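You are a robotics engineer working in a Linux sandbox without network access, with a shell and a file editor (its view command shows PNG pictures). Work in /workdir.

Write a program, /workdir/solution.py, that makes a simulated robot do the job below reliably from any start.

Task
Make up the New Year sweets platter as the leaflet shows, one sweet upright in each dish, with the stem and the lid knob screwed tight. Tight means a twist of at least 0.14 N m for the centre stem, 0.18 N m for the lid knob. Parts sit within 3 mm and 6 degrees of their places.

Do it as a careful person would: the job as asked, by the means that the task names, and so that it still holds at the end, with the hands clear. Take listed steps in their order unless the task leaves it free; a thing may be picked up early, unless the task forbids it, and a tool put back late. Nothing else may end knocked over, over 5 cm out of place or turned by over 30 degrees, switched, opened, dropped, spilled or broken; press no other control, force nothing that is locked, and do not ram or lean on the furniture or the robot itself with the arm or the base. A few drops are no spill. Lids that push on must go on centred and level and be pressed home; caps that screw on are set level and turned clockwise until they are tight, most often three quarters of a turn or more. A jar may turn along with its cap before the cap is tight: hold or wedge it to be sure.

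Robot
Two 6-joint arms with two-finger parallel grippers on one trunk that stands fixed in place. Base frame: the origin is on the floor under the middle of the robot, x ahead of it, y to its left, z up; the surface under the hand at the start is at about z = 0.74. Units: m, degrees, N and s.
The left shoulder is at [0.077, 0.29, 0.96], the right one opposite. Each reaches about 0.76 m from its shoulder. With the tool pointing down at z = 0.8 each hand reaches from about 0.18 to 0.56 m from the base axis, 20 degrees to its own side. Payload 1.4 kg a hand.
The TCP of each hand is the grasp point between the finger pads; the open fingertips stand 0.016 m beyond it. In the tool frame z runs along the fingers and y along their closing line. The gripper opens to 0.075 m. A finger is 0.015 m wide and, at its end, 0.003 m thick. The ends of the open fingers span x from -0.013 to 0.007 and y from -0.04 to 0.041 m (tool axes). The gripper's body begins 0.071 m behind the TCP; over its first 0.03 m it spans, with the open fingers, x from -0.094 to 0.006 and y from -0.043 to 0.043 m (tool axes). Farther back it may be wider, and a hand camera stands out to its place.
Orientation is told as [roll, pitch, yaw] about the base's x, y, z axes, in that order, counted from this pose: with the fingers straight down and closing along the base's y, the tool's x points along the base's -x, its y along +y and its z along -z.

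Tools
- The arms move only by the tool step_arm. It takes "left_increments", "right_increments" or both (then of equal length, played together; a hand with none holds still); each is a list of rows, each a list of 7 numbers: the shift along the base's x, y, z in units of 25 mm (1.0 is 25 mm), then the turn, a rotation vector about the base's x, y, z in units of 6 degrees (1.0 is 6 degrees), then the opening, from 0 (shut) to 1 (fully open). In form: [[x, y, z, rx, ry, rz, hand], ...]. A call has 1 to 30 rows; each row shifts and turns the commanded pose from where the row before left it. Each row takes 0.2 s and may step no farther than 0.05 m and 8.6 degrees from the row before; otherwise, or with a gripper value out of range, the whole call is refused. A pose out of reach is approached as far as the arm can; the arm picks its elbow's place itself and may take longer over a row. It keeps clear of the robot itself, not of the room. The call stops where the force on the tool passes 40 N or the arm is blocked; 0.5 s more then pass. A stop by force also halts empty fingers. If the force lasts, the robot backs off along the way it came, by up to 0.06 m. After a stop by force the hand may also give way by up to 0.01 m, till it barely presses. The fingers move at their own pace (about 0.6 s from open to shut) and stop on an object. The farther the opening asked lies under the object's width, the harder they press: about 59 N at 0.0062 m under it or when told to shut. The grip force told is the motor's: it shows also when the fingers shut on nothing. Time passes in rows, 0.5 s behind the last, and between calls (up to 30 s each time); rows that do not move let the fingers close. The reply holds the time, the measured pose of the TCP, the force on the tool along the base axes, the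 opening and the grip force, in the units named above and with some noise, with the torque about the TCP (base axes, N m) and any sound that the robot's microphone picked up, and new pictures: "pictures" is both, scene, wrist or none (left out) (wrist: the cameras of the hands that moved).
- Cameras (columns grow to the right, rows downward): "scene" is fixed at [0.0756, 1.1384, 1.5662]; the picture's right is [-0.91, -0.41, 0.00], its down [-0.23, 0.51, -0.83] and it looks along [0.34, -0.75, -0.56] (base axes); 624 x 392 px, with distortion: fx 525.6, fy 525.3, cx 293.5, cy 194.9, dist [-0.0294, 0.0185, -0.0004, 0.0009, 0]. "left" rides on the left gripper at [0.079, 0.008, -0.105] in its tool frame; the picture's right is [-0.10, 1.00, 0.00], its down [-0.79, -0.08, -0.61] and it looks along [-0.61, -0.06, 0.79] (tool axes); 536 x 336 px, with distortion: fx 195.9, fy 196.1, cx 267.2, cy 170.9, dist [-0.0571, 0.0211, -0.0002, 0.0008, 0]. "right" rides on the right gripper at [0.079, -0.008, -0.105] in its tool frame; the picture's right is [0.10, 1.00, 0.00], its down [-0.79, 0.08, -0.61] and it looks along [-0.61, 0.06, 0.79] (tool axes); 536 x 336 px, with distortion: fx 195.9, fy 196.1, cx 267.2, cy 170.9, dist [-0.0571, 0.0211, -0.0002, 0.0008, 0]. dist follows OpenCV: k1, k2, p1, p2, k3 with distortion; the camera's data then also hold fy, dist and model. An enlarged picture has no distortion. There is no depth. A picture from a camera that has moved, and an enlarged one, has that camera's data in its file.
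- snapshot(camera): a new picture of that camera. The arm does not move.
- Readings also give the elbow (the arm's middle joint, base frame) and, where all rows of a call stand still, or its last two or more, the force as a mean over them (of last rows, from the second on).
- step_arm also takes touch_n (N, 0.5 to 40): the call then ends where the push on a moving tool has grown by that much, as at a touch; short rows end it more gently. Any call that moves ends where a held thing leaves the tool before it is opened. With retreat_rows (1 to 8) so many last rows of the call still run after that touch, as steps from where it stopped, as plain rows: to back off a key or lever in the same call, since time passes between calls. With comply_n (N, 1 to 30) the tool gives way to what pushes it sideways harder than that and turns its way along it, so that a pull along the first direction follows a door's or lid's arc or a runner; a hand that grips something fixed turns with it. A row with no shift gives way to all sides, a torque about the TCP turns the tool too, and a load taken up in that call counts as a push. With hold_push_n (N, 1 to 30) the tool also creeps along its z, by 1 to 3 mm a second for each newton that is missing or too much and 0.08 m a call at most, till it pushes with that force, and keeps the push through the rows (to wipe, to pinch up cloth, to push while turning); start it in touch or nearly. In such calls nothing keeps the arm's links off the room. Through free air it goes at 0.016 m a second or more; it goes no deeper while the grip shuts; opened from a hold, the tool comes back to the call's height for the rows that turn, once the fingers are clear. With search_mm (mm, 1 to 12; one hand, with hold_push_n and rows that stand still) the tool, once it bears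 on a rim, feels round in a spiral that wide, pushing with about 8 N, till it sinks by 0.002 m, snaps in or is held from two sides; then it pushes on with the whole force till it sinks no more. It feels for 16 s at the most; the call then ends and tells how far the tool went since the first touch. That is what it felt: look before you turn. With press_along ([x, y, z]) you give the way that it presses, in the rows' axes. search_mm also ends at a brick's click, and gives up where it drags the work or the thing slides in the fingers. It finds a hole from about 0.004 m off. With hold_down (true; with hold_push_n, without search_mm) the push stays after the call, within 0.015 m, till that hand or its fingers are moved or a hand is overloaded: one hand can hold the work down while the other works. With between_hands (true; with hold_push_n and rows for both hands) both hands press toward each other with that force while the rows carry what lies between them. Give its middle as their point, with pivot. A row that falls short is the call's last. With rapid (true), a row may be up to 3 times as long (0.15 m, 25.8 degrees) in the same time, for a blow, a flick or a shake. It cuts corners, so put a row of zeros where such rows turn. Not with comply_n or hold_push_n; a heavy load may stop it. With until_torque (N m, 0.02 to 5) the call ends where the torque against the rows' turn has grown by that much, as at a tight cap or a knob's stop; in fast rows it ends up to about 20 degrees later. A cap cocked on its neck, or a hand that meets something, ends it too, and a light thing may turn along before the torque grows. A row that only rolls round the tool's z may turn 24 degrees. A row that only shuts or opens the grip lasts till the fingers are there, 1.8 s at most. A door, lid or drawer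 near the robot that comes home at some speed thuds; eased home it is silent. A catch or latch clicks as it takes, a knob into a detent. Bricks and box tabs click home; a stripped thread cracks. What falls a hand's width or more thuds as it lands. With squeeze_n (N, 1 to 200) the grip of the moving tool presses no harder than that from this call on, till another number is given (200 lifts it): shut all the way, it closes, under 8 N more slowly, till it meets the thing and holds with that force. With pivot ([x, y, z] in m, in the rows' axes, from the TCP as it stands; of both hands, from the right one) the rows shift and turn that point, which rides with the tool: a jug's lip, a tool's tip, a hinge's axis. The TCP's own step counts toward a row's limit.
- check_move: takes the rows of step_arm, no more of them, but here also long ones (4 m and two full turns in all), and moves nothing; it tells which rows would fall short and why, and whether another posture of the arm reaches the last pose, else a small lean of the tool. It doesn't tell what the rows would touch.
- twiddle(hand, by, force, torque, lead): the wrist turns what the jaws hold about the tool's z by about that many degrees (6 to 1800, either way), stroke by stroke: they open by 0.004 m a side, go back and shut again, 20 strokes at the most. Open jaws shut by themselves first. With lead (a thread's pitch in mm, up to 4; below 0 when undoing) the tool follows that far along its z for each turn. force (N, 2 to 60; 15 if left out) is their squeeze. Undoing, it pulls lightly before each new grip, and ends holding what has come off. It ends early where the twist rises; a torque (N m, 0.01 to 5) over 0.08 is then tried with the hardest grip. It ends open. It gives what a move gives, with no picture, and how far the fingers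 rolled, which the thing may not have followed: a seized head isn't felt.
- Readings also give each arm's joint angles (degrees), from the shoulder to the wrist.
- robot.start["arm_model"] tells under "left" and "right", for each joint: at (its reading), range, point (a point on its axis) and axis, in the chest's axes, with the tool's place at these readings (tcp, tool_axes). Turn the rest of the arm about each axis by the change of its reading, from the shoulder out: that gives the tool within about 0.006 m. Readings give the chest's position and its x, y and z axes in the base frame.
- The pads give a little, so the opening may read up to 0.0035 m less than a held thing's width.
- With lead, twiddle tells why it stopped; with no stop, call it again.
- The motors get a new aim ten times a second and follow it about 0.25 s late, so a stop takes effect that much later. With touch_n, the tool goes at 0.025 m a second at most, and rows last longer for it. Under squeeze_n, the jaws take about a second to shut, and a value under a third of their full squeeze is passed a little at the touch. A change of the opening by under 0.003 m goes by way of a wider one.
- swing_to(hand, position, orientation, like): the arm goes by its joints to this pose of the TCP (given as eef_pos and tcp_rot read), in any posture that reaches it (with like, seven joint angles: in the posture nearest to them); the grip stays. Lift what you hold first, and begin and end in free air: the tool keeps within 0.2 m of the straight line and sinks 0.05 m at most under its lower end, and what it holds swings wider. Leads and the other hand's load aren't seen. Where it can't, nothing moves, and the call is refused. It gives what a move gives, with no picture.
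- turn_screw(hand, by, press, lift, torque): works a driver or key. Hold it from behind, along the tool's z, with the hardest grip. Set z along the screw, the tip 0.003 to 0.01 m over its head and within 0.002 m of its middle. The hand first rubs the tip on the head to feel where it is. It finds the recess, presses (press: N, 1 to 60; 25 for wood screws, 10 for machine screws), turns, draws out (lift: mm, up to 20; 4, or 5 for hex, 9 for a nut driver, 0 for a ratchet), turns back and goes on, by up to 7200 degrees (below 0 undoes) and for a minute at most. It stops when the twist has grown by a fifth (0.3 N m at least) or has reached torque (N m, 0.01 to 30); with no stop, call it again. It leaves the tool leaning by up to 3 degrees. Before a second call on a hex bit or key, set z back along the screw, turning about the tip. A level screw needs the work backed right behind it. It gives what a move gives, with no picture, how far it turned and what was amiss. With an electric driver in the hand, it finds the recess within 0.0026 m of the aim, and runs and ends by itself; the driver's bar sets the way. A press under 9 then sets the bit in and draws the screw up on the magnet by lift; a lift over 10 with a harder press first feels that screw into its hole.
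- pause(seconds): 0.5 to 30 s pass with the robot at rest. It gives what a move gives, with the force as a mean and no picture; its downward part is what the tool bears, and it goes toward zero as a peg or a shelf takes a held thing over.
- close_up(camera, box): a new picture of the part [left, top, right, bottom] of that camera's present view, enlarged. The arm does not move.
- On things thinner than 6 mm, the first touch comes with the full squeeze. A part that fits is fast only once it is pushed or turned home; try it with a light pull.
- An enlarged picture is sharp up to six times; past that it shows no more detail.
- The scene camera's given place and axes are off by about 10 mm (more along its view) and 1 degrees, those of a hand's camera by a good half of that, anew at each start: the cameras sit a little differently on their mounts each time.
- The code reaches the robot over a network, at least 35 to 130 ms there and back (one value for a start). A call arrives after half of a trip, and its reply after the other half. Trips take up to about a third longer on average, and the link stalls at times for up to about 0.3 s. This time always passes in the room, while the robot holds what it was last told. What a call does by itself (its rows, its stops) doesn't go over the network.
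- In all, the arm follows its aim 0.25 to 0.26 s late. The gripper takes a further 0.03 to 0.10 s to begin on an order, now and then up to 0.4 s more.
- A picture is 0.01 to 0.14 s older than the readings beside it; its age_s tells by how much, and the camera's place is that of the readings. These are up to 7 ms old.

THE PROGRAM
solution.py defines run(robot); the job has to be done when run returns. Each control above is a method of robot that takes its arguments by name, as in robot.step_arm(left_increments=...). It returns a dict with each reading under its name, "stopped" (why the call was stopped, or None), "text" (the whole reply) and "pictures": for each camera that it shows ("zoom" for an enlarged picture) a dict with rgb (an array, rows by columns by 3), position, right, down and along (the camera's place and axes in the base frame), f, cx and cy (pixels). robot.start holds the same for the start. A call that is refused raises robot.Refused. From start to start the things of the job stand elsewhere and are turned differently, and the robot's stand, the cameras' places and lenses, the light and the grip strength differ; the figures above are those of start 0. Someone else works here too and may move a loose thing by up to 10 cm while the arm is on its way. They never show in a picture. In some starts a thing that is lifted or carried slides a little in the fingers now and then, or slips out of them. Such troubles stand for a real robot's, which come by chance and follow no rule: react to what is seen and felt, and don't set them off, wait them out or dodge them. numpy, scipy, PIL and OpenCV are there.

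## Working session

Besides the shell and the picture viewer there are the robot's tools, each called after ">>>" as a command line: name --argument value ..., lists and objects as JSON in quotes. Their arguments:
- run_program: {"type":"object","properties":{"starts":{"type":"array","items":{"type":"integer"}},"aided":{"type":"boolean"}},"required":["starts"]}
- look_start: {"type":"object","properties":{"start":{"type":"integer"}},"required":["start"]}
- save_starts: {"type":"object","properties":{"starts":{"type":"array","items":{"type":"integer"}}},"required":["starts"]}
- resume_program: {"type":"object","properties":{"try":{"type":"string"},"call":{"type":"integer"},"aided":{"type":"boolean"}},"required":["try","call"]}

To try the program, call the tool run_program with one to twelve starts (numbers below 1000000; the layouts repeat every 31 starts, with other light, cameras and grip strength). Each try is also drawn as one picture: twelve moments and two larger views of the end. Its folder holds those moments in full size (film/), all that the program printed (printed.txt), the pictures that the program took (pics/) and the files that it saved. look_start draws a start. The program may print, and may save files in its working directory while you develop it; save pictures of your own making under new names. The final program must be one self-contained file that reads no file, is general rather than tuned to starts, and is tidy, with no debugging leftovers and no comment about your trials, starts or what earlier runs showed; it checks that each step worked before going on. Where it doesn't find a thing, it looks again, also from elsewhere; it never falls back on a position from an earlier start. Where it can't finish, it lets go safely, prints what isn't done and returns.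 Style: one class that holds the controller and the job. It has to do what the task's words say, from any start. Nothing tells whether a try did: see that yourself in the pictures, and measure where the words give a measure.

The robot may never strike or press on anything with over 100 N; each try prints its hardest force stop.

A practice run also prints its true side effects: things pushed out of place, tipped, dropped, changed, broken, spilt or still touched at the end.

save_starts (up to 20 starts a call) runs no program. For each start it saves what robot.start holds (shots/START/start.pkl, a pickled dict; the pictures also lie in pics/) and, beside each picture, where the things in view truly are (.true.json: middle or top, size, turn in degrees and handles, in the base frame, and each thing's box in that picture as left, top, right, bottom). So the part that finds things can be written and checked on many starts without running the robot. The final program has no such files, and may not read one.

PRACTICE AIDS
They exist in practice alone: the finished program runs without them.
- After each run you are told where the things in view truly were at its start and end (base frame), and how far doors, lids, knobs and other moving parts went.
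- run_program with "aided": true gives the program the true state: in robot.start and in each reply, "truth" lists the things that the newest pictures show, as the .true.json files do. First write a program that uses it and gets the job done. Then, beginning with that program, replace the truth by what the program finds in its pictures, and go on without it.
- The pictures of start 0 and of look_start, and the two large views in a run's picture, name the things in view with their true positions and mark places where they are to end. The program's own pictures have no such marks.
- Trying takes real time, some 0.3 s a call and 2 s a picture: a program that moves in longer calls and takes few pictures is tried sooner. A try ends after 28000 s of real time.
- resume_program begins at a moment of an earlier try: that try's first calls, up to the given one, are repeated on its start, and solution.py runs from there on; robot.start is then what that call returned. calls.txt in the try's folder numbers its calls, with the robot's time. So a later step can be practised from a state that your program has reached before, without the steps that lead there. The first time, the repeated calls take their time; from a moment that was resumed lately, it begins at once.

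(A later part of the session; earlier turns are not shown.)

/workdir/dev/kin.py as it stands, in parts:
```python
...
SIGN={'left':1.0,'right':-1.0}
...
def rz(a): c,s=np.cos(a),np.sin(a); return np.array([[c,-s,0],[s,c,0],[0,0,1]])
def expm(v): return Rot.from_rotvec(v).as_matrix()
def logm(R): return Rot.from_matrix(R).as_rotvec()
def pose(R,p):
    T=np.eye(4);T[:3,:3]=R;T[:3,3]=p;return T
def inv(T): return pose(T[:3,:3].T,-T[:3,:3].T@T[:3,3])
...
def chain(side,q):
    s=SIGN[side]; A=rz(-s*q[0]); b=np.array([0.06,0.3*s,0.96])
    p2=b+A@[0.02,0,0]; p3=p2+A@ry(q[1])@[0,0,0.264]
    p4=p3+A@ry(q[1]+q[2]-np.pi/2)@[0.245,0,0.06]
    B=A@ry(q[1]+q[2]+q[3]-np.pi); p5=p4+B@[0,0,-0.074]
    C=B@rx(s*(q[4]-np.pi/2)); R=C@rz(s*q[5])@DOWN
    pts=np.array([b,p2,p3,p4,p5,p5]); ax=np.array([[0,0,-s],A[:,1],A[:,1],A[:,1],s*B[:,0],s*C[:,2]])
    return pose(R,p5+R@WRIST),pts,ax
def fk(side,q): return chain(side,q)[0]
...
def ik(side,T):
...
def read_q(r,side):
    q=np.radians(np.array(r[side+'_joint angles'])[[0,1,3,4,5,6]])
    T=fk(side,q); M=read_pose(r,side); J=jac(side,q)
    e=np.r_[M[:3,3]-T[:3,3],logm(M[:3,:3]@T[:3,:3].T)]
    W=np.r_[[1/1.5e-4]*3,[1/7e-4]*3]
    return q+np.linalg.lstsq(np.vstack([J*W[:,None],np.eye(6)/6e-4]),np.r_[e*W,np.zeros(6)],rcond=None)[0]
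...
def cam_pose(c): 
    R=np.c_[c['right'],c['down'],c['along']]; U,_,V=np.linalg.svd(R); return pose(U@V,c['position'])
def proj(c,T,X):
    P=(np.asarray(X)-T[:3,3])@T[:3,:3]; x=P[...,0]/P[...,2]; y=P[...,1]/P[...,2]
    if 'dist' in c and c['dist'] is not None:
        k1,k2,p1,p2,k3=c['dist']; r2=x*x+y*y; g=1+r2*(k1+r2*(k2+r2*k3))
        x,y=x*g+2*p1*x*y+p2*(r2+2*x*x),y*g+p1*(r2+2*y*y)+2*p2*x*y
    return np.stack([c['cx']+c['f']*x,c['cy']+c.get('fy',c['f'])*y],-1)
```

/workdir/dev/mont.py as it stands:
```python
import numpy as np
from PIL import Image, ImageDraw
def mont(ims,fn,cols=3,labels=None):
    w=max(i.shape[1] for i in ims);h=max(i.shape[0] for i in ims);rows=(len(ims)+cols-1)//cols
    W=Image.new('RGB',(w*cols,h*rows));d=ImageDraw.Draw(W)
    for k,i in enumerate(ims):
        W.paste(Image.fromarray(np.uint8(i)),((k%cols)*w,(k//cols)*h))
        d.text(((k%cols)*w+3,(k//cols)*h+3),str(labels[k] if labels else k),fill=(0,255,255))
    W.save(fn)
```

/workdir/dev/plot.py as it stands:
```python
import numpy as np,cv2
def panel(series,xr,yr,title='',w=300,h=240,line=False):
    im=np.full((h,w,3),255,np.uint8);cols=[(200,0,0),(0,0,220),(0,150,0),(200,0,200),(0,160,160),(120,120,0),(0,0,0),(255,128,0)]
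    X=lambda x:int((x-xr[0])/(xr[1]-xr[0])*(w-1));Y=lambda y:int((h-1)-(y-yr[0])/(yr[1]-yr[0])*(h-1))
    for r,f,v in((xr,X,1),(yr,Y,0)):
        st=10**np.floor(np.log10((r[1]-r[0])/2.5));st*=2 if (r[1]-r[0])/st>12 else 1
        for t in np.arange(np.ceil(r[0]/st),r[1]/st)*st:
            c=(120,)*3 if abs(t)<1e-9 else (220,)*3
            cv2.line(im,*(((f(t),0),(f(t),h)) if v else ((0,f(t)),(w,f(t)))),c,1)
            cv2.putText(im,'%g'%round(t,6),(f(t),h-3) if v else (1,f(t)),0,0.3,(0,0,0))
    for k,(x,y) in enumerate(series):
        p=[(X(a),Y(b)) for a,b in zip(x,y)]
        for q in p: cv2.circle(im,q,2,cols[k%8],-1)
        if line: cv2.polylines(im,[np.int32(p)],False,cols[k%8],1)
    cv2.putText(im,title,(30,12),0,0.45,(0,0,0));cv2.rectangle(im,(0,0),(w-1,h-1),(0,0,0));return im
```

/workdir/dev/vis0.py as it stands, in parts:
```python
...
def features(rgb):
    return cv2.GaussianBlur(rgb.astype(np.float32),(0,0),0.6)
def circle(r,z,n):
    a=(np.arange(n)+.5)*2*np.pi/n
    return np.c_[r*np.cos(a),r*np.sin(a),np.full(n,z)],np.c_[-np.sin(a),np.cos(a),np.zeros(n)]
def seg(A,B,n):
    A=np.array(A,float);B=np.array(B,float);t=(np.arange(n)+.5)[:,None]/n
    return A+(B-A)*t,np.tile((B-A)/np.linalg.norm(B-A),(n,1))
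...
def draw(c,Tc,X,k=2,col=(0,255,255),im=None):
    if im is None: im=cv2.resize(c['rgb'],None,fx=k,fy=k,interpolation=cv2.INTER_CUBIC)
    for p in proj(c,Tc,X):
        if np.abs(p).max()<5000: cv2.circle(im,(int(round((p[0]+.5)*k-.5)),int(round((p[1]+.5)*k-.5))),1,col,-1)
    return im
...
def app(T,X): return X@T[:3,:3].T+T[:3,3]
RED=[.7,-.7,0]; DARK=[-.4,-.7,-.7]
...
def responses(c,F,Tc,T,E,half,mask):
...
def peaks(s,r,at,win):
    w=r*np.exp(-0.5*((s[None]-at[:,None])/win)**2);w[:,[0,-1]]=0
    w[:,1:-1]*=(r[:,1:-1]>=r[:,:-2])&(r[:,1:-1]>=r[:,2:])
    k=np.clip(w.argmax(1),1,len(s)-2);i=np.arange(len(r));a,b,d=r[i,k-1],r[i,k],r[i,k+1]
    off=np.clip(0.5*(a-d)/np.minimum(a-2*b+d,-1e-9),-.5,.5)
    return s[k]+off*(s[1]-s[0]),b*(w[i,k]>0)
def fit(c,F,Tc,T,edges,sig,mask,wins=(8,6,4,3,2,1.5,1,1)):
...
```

View /workdir/tmp/a.png

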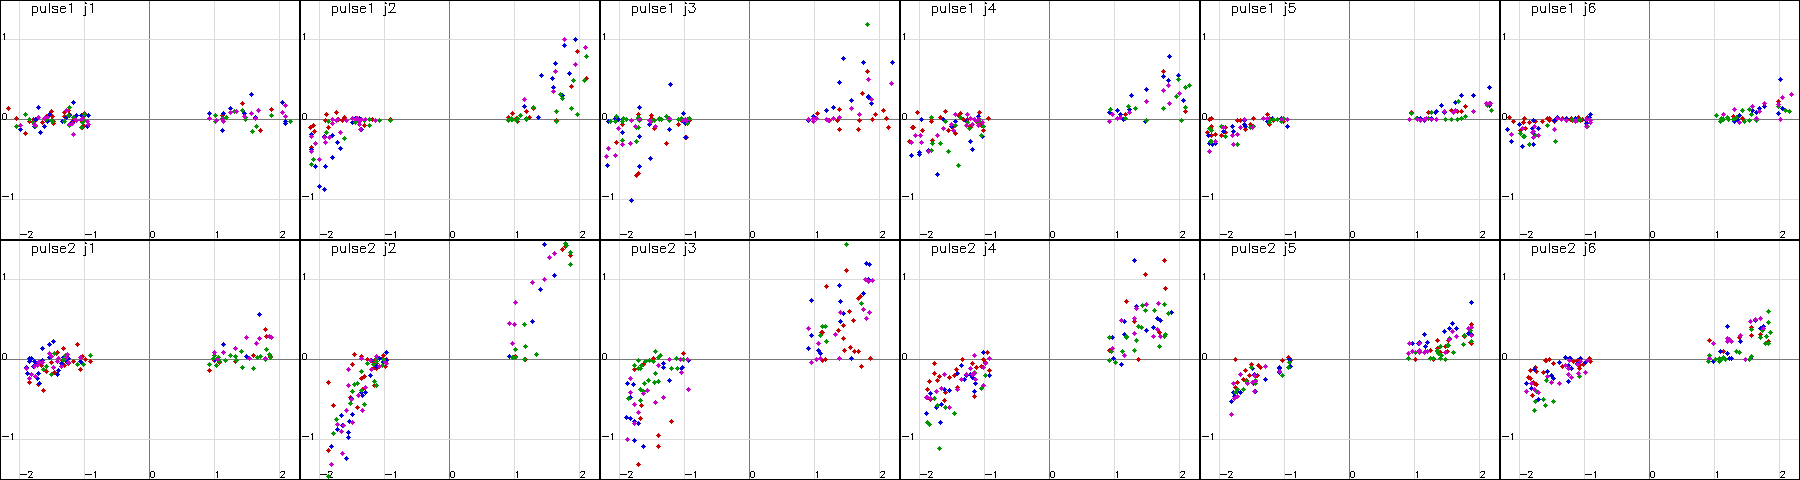

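```bash
cd /workdir
cat > tmp/t10.py <<'EOF'
import sys;sys.path.insert(0,'dev');sys.path.insert(0,'tmp')
from vis0 import *
from plot import *;from mont import *
D=pickle.load(open('tmp/D2.pkl','rb'))
def grav(h,q):
    T,P,A=chain(h,q);R=T[:3,:3]
    pts=[(1,(P[1]+P[2])/2,1.4),(2,(P[2]+P[3])/2,1.0),(3,(P[3]+P[4])/2,0.45),(4,P[4],0.4),(5,P[4]+R@[0,0,0.06],0.7)]
    return np.array([sum(A[j]@np.cross(c-P[j],[0,0,-9.81*m]) for k,c,m in pts if k>=j) for j in range(6)])
ims=[]
xr=[(-1,1),(5,14),(3,8),(-2,1),(-1,1),(-1,1)]
for j in range(6):
    S=[]
    for st in(0,3,5):
        for h in SIGN:
            E=[d for d in D if d['st']==st and d['h']==h]
            S.append(([grav(h,d['q'])[j] if j not in (0,5) else np.random.rand() for d in E],[np.degrees(ik(h,d['cmd'])-d['q'])[j] for d in E]))
    ims.append(panel(S,xr[j],(-2.5,2.5),f'j{j+1}',h=300))
mont(ims,'tmp/a.png',6,labels=['']*6)
# table edge
ims=[]
for s in range(20):
    st=pickle.load(open(f'shots/{s}/start.pkl','rb'));c=st['pictures']['scene'];Tc=cam_pose(c)
    t=json=__import__('json').load(open(f'shots/{s}/pics/000_scene.true.json'))['things']
    x,y=np.meshgrid(np.arange(1.0,0.1,-0.004),np.arange(0.8,-0.8,-0.004),indexing='ij')
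    u=proj(c,Tc,np.dstack([x,y,x*0+0.74])).astype(np.float32);im=cv2.remap(c['rgb'],u[...,0],u[...,1],cv2.INTER_LINEAR)
    f=im.astype(float);wood=(f[...,0]>f[...,2]*1.2)&(f[...,1]>f[...,2]*1.15)&(f[...,0]<f[...,1]*1.4)
    rows=np.where(wood.mean(1)>0.12)[0];cols=np.where(wood.mean(0)>0.2)[0]
    print(s,'platter',t[0]['centre'][:2],'edge',round(x[rows.max(),0],3),'d',round(t[0]['centre'][0]-x[rows.max(),0],3),'back',round(x[rows.min(),0],3),'right end',round(y[0,cols.max()],2),'minx',round(min(a['centre'][0] for a in t)-x[rows.max(),0],3))
    ims.append(im)
mont(ims[:8],'tmp/b.png',4)
EOF
python3 tmp/t10.py
```

```text
0 platter [0.552, 0.022] edge 0.304 d 0.248 back 0.896 right end -0.6 minx 0.062
1 platter [0.555, -0.04] edge 0.3 d 0.255 back 0.904 right end -0.72 minx 0.041
2 platter [0.504, 0.12] edge 0.28 d 0.224 back 0.872 right end -0.53 minx 0.025
3 platter [0.447, -0.031] edge 0.228 d 0.219 back 0.828 right end -0.73 minx 0.02
4 platter [0.605, 0.01] edge 0.344 d 0.261 back 0.924 right end -0.63 minx 0.042
5 platter [0.501, 0.067] edge 0.28 d 0.221 back 0.888 right end -0.62 minx 0.006
6 platter [0.505, 0.013] edge 0.232 d 0.273 back 0.816 right end -0.57 minx 0.071
7 platter [0.505, 0.072] edge 0.272 d 0.233 back 0.904 right end -0.62 minx 0.028
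8 platter [0.555, 0.06] edge 0.332 d 0.223 back 0.936 right end -0.58 minx 0.025
9 platter [0.505, -0.04] edge 0.268 d 0.237 back 0.86 right end -0.69 minx 0.029
10 platter [0.497, 0.016] edge 0.236 d 0.261 back 0.832 right end -0.61 minx 0.05
11 platter [0.505, 0.01] edge 0.252 d 0.253 back 0.848 right end -0.6 minx 0.041
12 platter [0.485, 0.024] edge 0.236 d 0.249 back 0.848 right end -0.71 minx 0.04
13 platter [0.505, 0.11] edge 0.26 d 0.245 back 0.892 right end -0.64 minx 0.043
14 platter [0.555, -0.04] edge 0.272 d 0.283 back 0.86 right end -0.69 minx 0.073
15 platter [0.562, 0.118] edge 0.308 d 0.254 back 0.896 right end -0.53 minx 0.059
16 platter [0.455, 0.16] edge 0.22 d 0.235 back 0.824 right end -0.5 minx 0.017
17 platter [0.539, 0.094] edge 0.312 d 0.227 back 0.692 right end -0.1 minx 0.041
18 platter [0.605, 0.02] edge 0.368 d 0.237 back 0.964 right end -0.64 minx 0.0
19 platter [0.539, 0.014] edge 0.28 d 0.259 back 0.864 right end -0.61 minx 0.081
```

View /workdir/tmp/a.png

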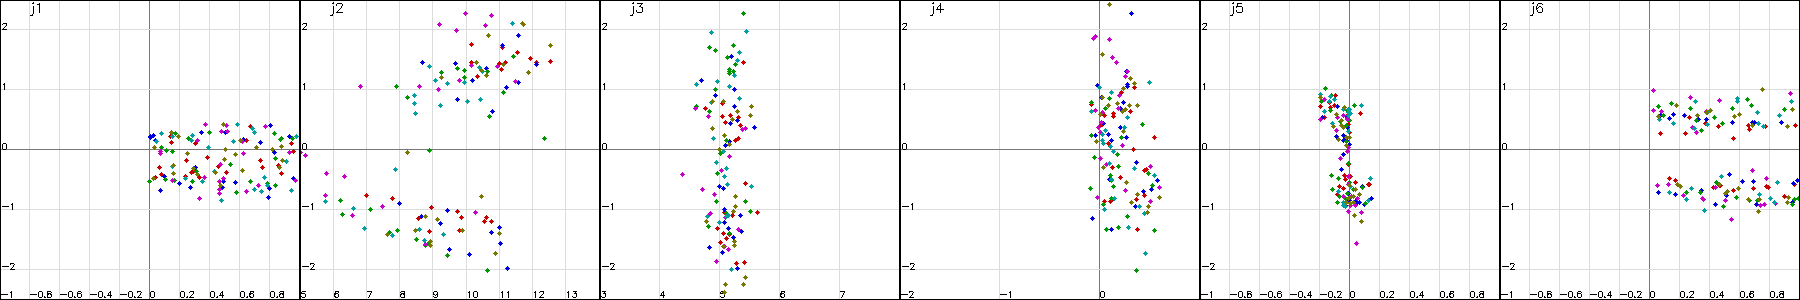

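View /workdir/tmp/b.png

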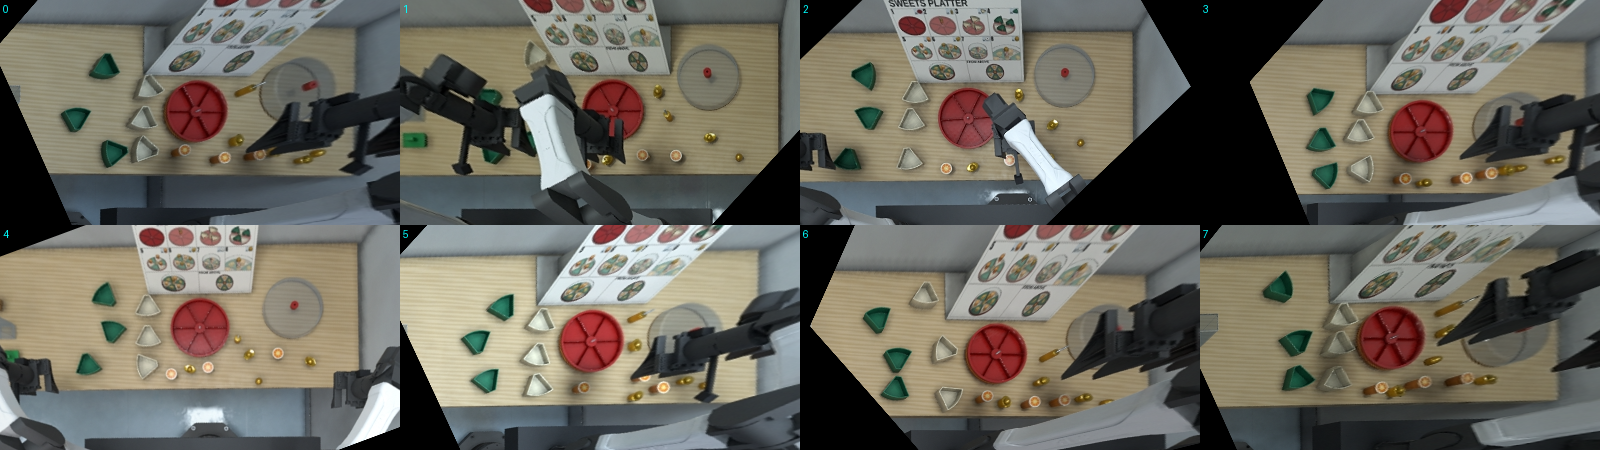

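```bash
cd /workdir
cat > tmp/t11.py <<'EOF'
import sys;sys.path.insert(0,'dev');sys.path.insert(0,'tmp')
from vis0 import *
from mont import *
def grav(h,q):
    T,P,A=chain(h,q);R=T[:3,:3]
    pts=[(1,(P[1]+P[2])/2,1.4),(2,(P[2]+P[3])/2,1.0),(3,(P[3]+P[4])/2,0.45),(4,P[4],0.4),(5,P[4]+R@[0,0,0.06],0.7)]
    return np.array([sum(A[j]@np.cross(c-P[j],[0,0,-9.81*m]) for k,c,m in pts if k>=j) for j in range(6)])
CAL={'left':([-0.4,2.0,-2.1,2.7,0.9,-6.0],[2.9,1.2,1.8],[.2,0,0],[.36,.19]),'right':([-0.8,0.4,-0.2,0.9,-1.0,1.9],[4.1,-4.2,3.1],[0,-.3,-.2],[-.05,.74])}
def truecam(h,r,c):
    o,t,w,g=CAL[h];q=read_q(r,h);tau=grav(h,q);d=np.radians(o);d[1:3]+=np.radians(g)*(tau[1:3]-[10,5.1])
    return fk(h,q+d)@inv(fk(h,q))@cam_pose(c)@pose(expm(np.radians(w)),np.array(t)/1e3)
def rings(rows,n=32,squash=1):
    return np.vstack([circle(r[0],r[-1],n)[0]*[1,(r[1]/r[0] if len(r)==3 else 1),1] for r in rows])
def silhouette(eye,pieces,n=70):
    ax=-eye/np.linalg.norm(eye);a=np.cross(ax,[0.01,0.02,1]);a/=np.linalg.norm(a);B=np.c_[a,np.cross(ax,a),ax]
    def flat(X): P=(X-eye)@B;return (P[:,:2]/P[:,2:]*1000).astype(np.float32)
    hulls=[X[cv2.convexHull(flat(X),returnPoints=False)[:,0]] for X,w in pieces];out=[]
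    for k,(Hh,(X,w)) in enumerate(zip(hulls,pieces)):
        C=np.vstack([Hh,Hh[:1]]);s=np.r_[0,np.cumsum(np.linalg.norm(np.diff(flat(C),axis=0),axis=1))]
        t=(np.arange(n)+.5)/n*s[-1];f=lambda t:np.c_[[np.interp(t%s[-1],s,C[:,i]) for i in range(3)]].T
        P=f(t);D=f(t+s[-1]/150)-f(t-s[-1]/150);D/=np.linalg.norm(D,axis=1)[:,None];O=X.mean(0)-P;O/=np.linalg.norm(O,axis=1)[:,None]
        keep=np.ones(n,bool)
        for j,G in enumerate(hulls):
            if j!=k: keep&=np.array([cv2.pointPolygonTest(flat(G),tuple(map(float,p)),True)<-1 for p in flat(P)])
        out.append(np.c_[P,D,O,np.tile(w,(n,1)),np.full(n,k)][keep])
    return np.vstack(out)
def ringE(r,z,n,w,k,ry_=None):
    X,D=circle(r,z,n);O=-np.c_[D[:,1],-D[:,0],D[:,2]]
    if ry_: X=X*[1,ry_/r,1];D=D*[1,ry_/r,1]
    return np.c_[X,D,O,np.tile(w,(n,1)),np.full(n,k)]
GOLD=[0,1,-1.3];WHITE=[-.3,.3,1];ORANGE=[.7,0,-1]
def dish_outline(R,a,g,z,n):
    y0=(a*.5-g)/np.cos(np.pi/6);b=np.pi/6-np.arcsin(g/R);c=np.array([R*np.cos(b),R*np.sin(b),z]);m=np.array([1,-1,1])
    parts=[seg([a,y0,z],[a,-y0,z],n//4),seg([a,-y0,z],c*m,n),seg(c,[a,y0,z],n)]
    t=((np.arange(n)+.5)/n*2-1)*b;parts.append((np.c_[R*np.cos(t),R*np.sin(t),t*0+z],np.c_[-np.sin(t),np.cos(t),t*0]))
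    X=np.vstack([p[0] for p in parts]);D=np.vstack([p[1] for p in parts]);return X,D,np.c_[-D[:,1],D[:,0],D[:,2]]
def dish(eye,g,green):
    E=[]
    X,D,I=dish_outline(g['R'],g['R']-.084,g['g'],.024,24);v=eye-X;f=-(v*I).sum(1)/np.linalg.norm(v,axis=1)
    w=np.where((f<0.1)[:,None],[-1,.8,.2],[.2,1,.6]) if green else np.tile(WHITE,(len(X),1))
    E.append(np.c_[X,D,I,w,f*0])
    X,D,I=dish_outline(g['R']-g['t'],g['R']-.084+g['t'],g['g']+g['t'],.024,24);v=eye-X;f=(v*I).sum(1)/np.linalg.norm(v,axis=1)
    E.append(np.c_[X,D,-I,np.tile([.2,1,.6] if green else [.4,.4,.4],(len(X),1)),f*0+1][f>0.1])
    E=np.vstack(E);E[:,0]-=g['R']-.042;return E
M={'cream':(lambda e,g:dish(e,g,0),dict(R=.109,g=.0028,t=.0025),'cream petal dish',1,90),
 'green':(lambda e,g:dish(e,g,1),dict(R=.109,g=.0028,t=.0025),'green petal dish',1,90),
 'jelly':(lambda e,g:np.vstack([ringE(.022,.032,40,WHITE,0),ringE(g['ri'],.032,40,[0,-.3,-1],1),silhouette(e,[(rings([(g['rb'],0),(g['rt'],.03)]),ORANGE),(rings([(.022,.032),(.022,.031)]),[0,0,0])])]),dict(ri=.018,rb=.015,rt=.018),'jelly cup',0,0),
 'ingot':(lambda e,g:silhouette(e,[(rings([(g['a0'],g['b0'],0),(g['a1'],g['b1'],g['z1'])]),GOLD),(rings([(.024,.0165,g['z2']),(g['a3'],g['b3'],g['z2']+.002)]),GOLD),(rings([(.0108*np.cos(t),.031-.0108+.0108*np.sin(t)) for t in(0,.4,.8,1.2,1.5)]),GOLD)]),dict(a0=.016,b0=.011,a1=.02,b1=.0135,z1=.017,z2=.019,a3=.023,b3=.0158),'chocolate ingot',2,0),
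 'knob':(lambda e,g:silhouette(e,[(rings([(.0138,0),(.0138,g['h'])]+[(g['r']*np.cos(t),g['h']+(.026-g['h'])*np.sin(t)) for t in(.3,.6,.9,1.2,1.5)]),GOLD)]),dict(h=.016,r=.0125),'lid knob',0,0),
 'stem':(lambda e,g:silhouette(e,[(rings([(.0123,0),(.0123,g['h'])]),GOLD),(rings([(g['r'],g['h']),(g['r'],.066),(.0015,.068)]),[-.8,0,1])]),dict(h=.039,r=.003),'centre stem',0,0),
 'lid':(lambda e,g:np.vstack([silhouette(e,[(rings([(g['r'],g['z']),(g['r'],.051)]),RED)]),ringE(g['hole'],.051,16,[-1,0,0],2)]),dict(r=.012,z=.039,hole=.0032),'platter lid',0,0)}
if __name__=='__main__':
  L=pickle.load(open('runs/005_start3/log.pkl','rb'));tr=L[0]['r']['truth'];ims=[]
  for name,(fn,g,tn,ti,dy) in M.items():
    t=[x for x in tr if x['name']==tn][ti];T0=pose(rz(np.radians(t['yaw']+dy)),[*t['centre'][:2],.74])
    V=[]
    for i,e in enumerate(L):
        if e['tag']==name+'_z' and i!=47:
            c=e['r']['pictures']['zoom'];V.append(dict(c=c,F=features(c['rgb']),Tc=truecam(e['cam'],e['last'],c),T=T0,m=np.ones(c['rgb'].shape[:2],np.float32)))
    keys=list(g);g0=dict(g)
    for it in range(5):
        A=np.eye(len(keys))/.002**2;b=np.array([g0[k]-g[k] for k in keys])/.002**2
        for v in V:
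            c,Tc=v['c'],v['Tc'];sig=[.01]*3+[.004]*2+[.05 if name in('cream','green','ingot') else 1e-3]
            v['T'],o=fit(c,v['F'],Tc,T0 if it==0 else pose(T0[:3,:3],v['T'][:3,3]),lambda eye:fn(eye,g),sig,v['m'],wins=(20,14,10,7,5,3,2) if it==0 else (5,3,2));T=v['T'];v['q']=o['q']
            eye=(inv(T)@Tc)[:3,3];E=fn(eye,g);u,n,s,r,J,ok=responses(c,v['F'],Tc,T,E,14,v['m'])
            m,st=peaks(s,r,np.zeros(len(u)),5 if it<3 else 2);w=np.minimum(1,st/0.03)**2/(1+(m/(3 if it<3 else 1))**2);G=[]
            for k in keys:
                g2=dict(g);g2[k]+=1e-6;E2=fn(eye,g2)
                G.append(((proj(c,Tc,app(T,E2[:,:3]))-u)*n).sum(1)/1e-6 if len(E2)==len(E) else np.zeros(len(E)))
            G=np.clip(np.array(G).T,-2e4,2e4);Hj=np.linalg.inv(J.T@(J*w[:,None])+np.diag(1/np.square(sig)));Pm=np.diag(w)-(J*w[:,None])@Hj@(J*w[:,None]).T
            A+=G.T@Pm@G;b+=G.T@Pm@m
        for k,x in zip(keys,np.linalg.solve(A,b)): g[k]+=x
    print(name,{k:round(float(x)*1e3,2) for k,x in g.items()})
    for v in V: print('    ',round(v['q'],2),((v['T'][:3,3]-T0[:3,3])*1e3).round(1),np.degrees(logm(v['T'][:3,:3]@T0[:3,:3].T)).round(1))
    for v in V[:2]: ims.append(draw(v['c'],v['Tc'],app(v['T'],fn((inv(v['T'])@v['Tc'])[:3,3],g)[:,:3]),k=1)[:,40:440])
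  mont(ims,'tmp/a.png',4)
EOF
time python3 tmp/t11.py
```

```text
cream {'R': 107.83, 'g': 2.14, 't': 2.7}
     0.97 [-5.4  9.8 -8.9] [-0.   0.2 -0. ]
     0.99 [2.4 6.4 1.4] [ 0.1 -0.4 -0.3]
     0.99 [-2.1  4.4 -4.8] [ 0.1 -0.  -0.2]
     0.99 [-0.6 10.7 -1.9] [0.  0.1 0.1]
green {'R': 108.49, 'g': 2.6, 't': 2.61}
     0.98 [-6.  12.4 -4.7] [-0.   0.2 -0.5]
     0.98 [ 2.  12.8  4.7] [ 0.1 -0.6 -0.7]
     0.99 [-1.   7.3 -0. ] [ 0.2 -0.3 -0.5]
     0.9 [-2.8 15.1 -0.4] [ 0.1 -0.1 -0.5]
jelly {'ri': 18.2, 'rb': 14.38, 'rt': 18.16}
     0.53 [-3.2  1.2 -1.6] [-0.  0.  0.]
     0.1 [ 2.4 -3.8  1.5] [-0.1  0.  -0. ]
ingot {'a0': 16.01, 'b0': 11.0, 'a1': 20.96, 'b1': 13.64, 'z1': 16.7, 'z2': 21.33, 'a3': 21.74, 'b3': 15.09}
     0.97 [ 2.5  0.1 -0.3] [ 0.1 -0.1 -0.3]
     0.9 [ 4.4 -2.5  1.4] [-0.2 -0.1 -0.2]
knob {'h': 15.43, 'r': 13.47}
     0.3 [-1.2 -1.2  1.9] [ 0. -0.  0.]
     0.67 [ 6.5 -7.8 -1.6] [ 0.1 -0.   0. ]
stem {'h': 38.82, 'r': 2.98}
     0.84 [-2.4 -1.4 -1.5] [ 0.4 -0.  -0. ]
     0.86 [-2.5 -1.4 -1.1] [ 0.4 -0.  -0. ]
lid {'r': 12.41, 'z': 40.06, 'hole': 3.25}
     0.9 [-12.7  -1.2  35. ] [0.  0.1 0. ]
     0.99 [-25.1  -2.6  22. ] [-0.  -0.1  0. ]
real	0m4.982s
user	0m4.890s
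sys	0m0.171s
```

View /workdir/tmp/a.png

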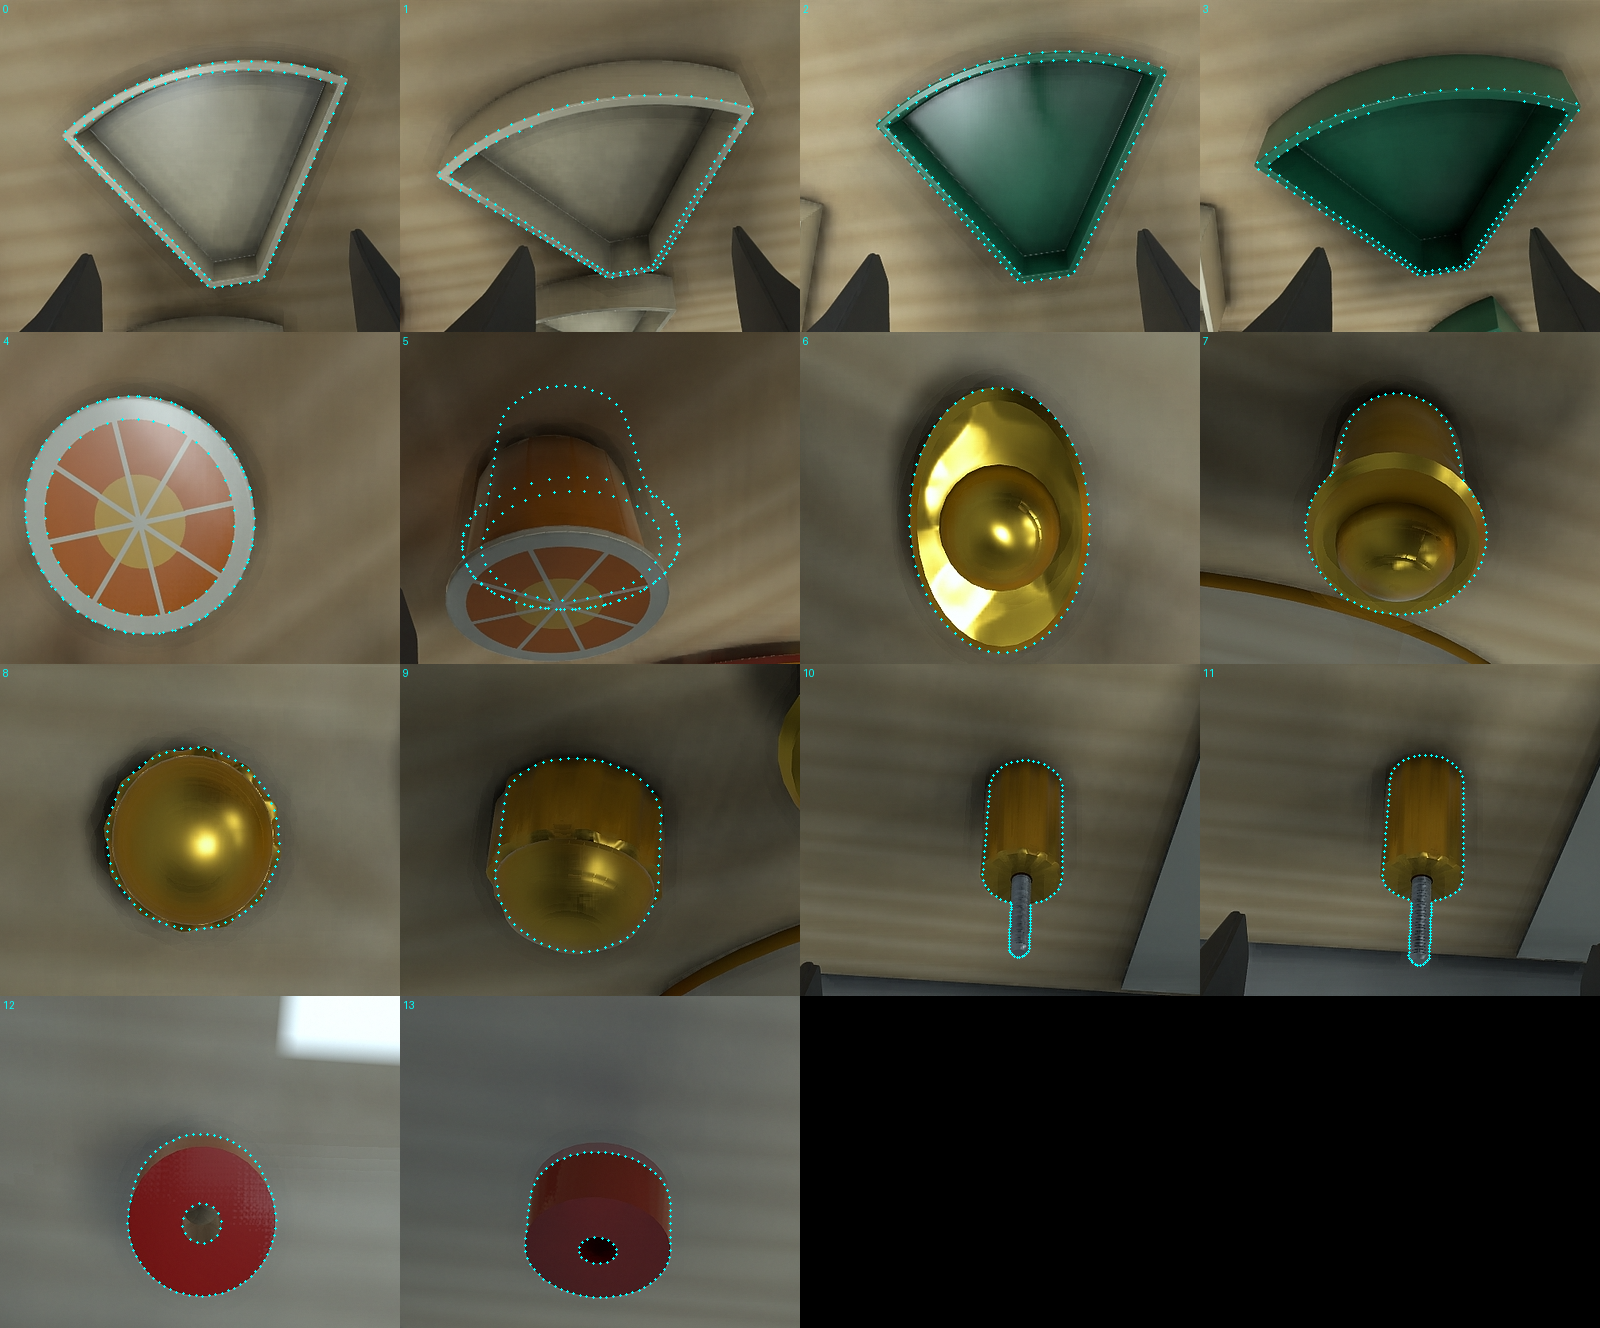

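```bash
cd /workdir && ls -la && ls dev tmp runs
```

```text
total 44
drwxr-xr-x  8 agent agent 4096 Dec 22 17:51 .
drwxr-xr-x 22 root  root  4096 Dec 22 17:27 ..
drwxr-xr-x  2 agent agent 4096 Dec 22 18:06 dev
drwxr-xr-x  2 agent agent 4096 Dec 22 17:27 pics
drwxr-xr-x 13 agent agent 4096 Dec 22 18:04 runs
drwxr-xr-x 22 agent agent 4096 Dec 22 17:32 shots
-rw-r--r--  1 agent agent 6471 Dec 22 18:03 solution.py
drwxr-xr-x  3 agent agent 4096 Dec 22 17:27 start0
drwxr-xr-x  2 agent agent 4096 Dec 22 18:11 tmp
dev:
exp1.py
exp2.py
exp3.py
exp4.py
harness.py
kin.py
mont.py
plot.py
vis0.py

runs:
002_start0
003_start0
004_start0
004_start3
004_start5
005_start3
006_start0
006_start5
007_start5
008_start5
008_start8

tmp:
D.pkl
D2.pkl
a.png
b.png
g0.png
g1.png
g2.png
kin0.py
scenes0.png
scenes1.png
t1.py
t10.py
t11.py
t2.py
t3.py
t4.py
t5.py
t6.py
t7.py
t8.py
t9.py
```

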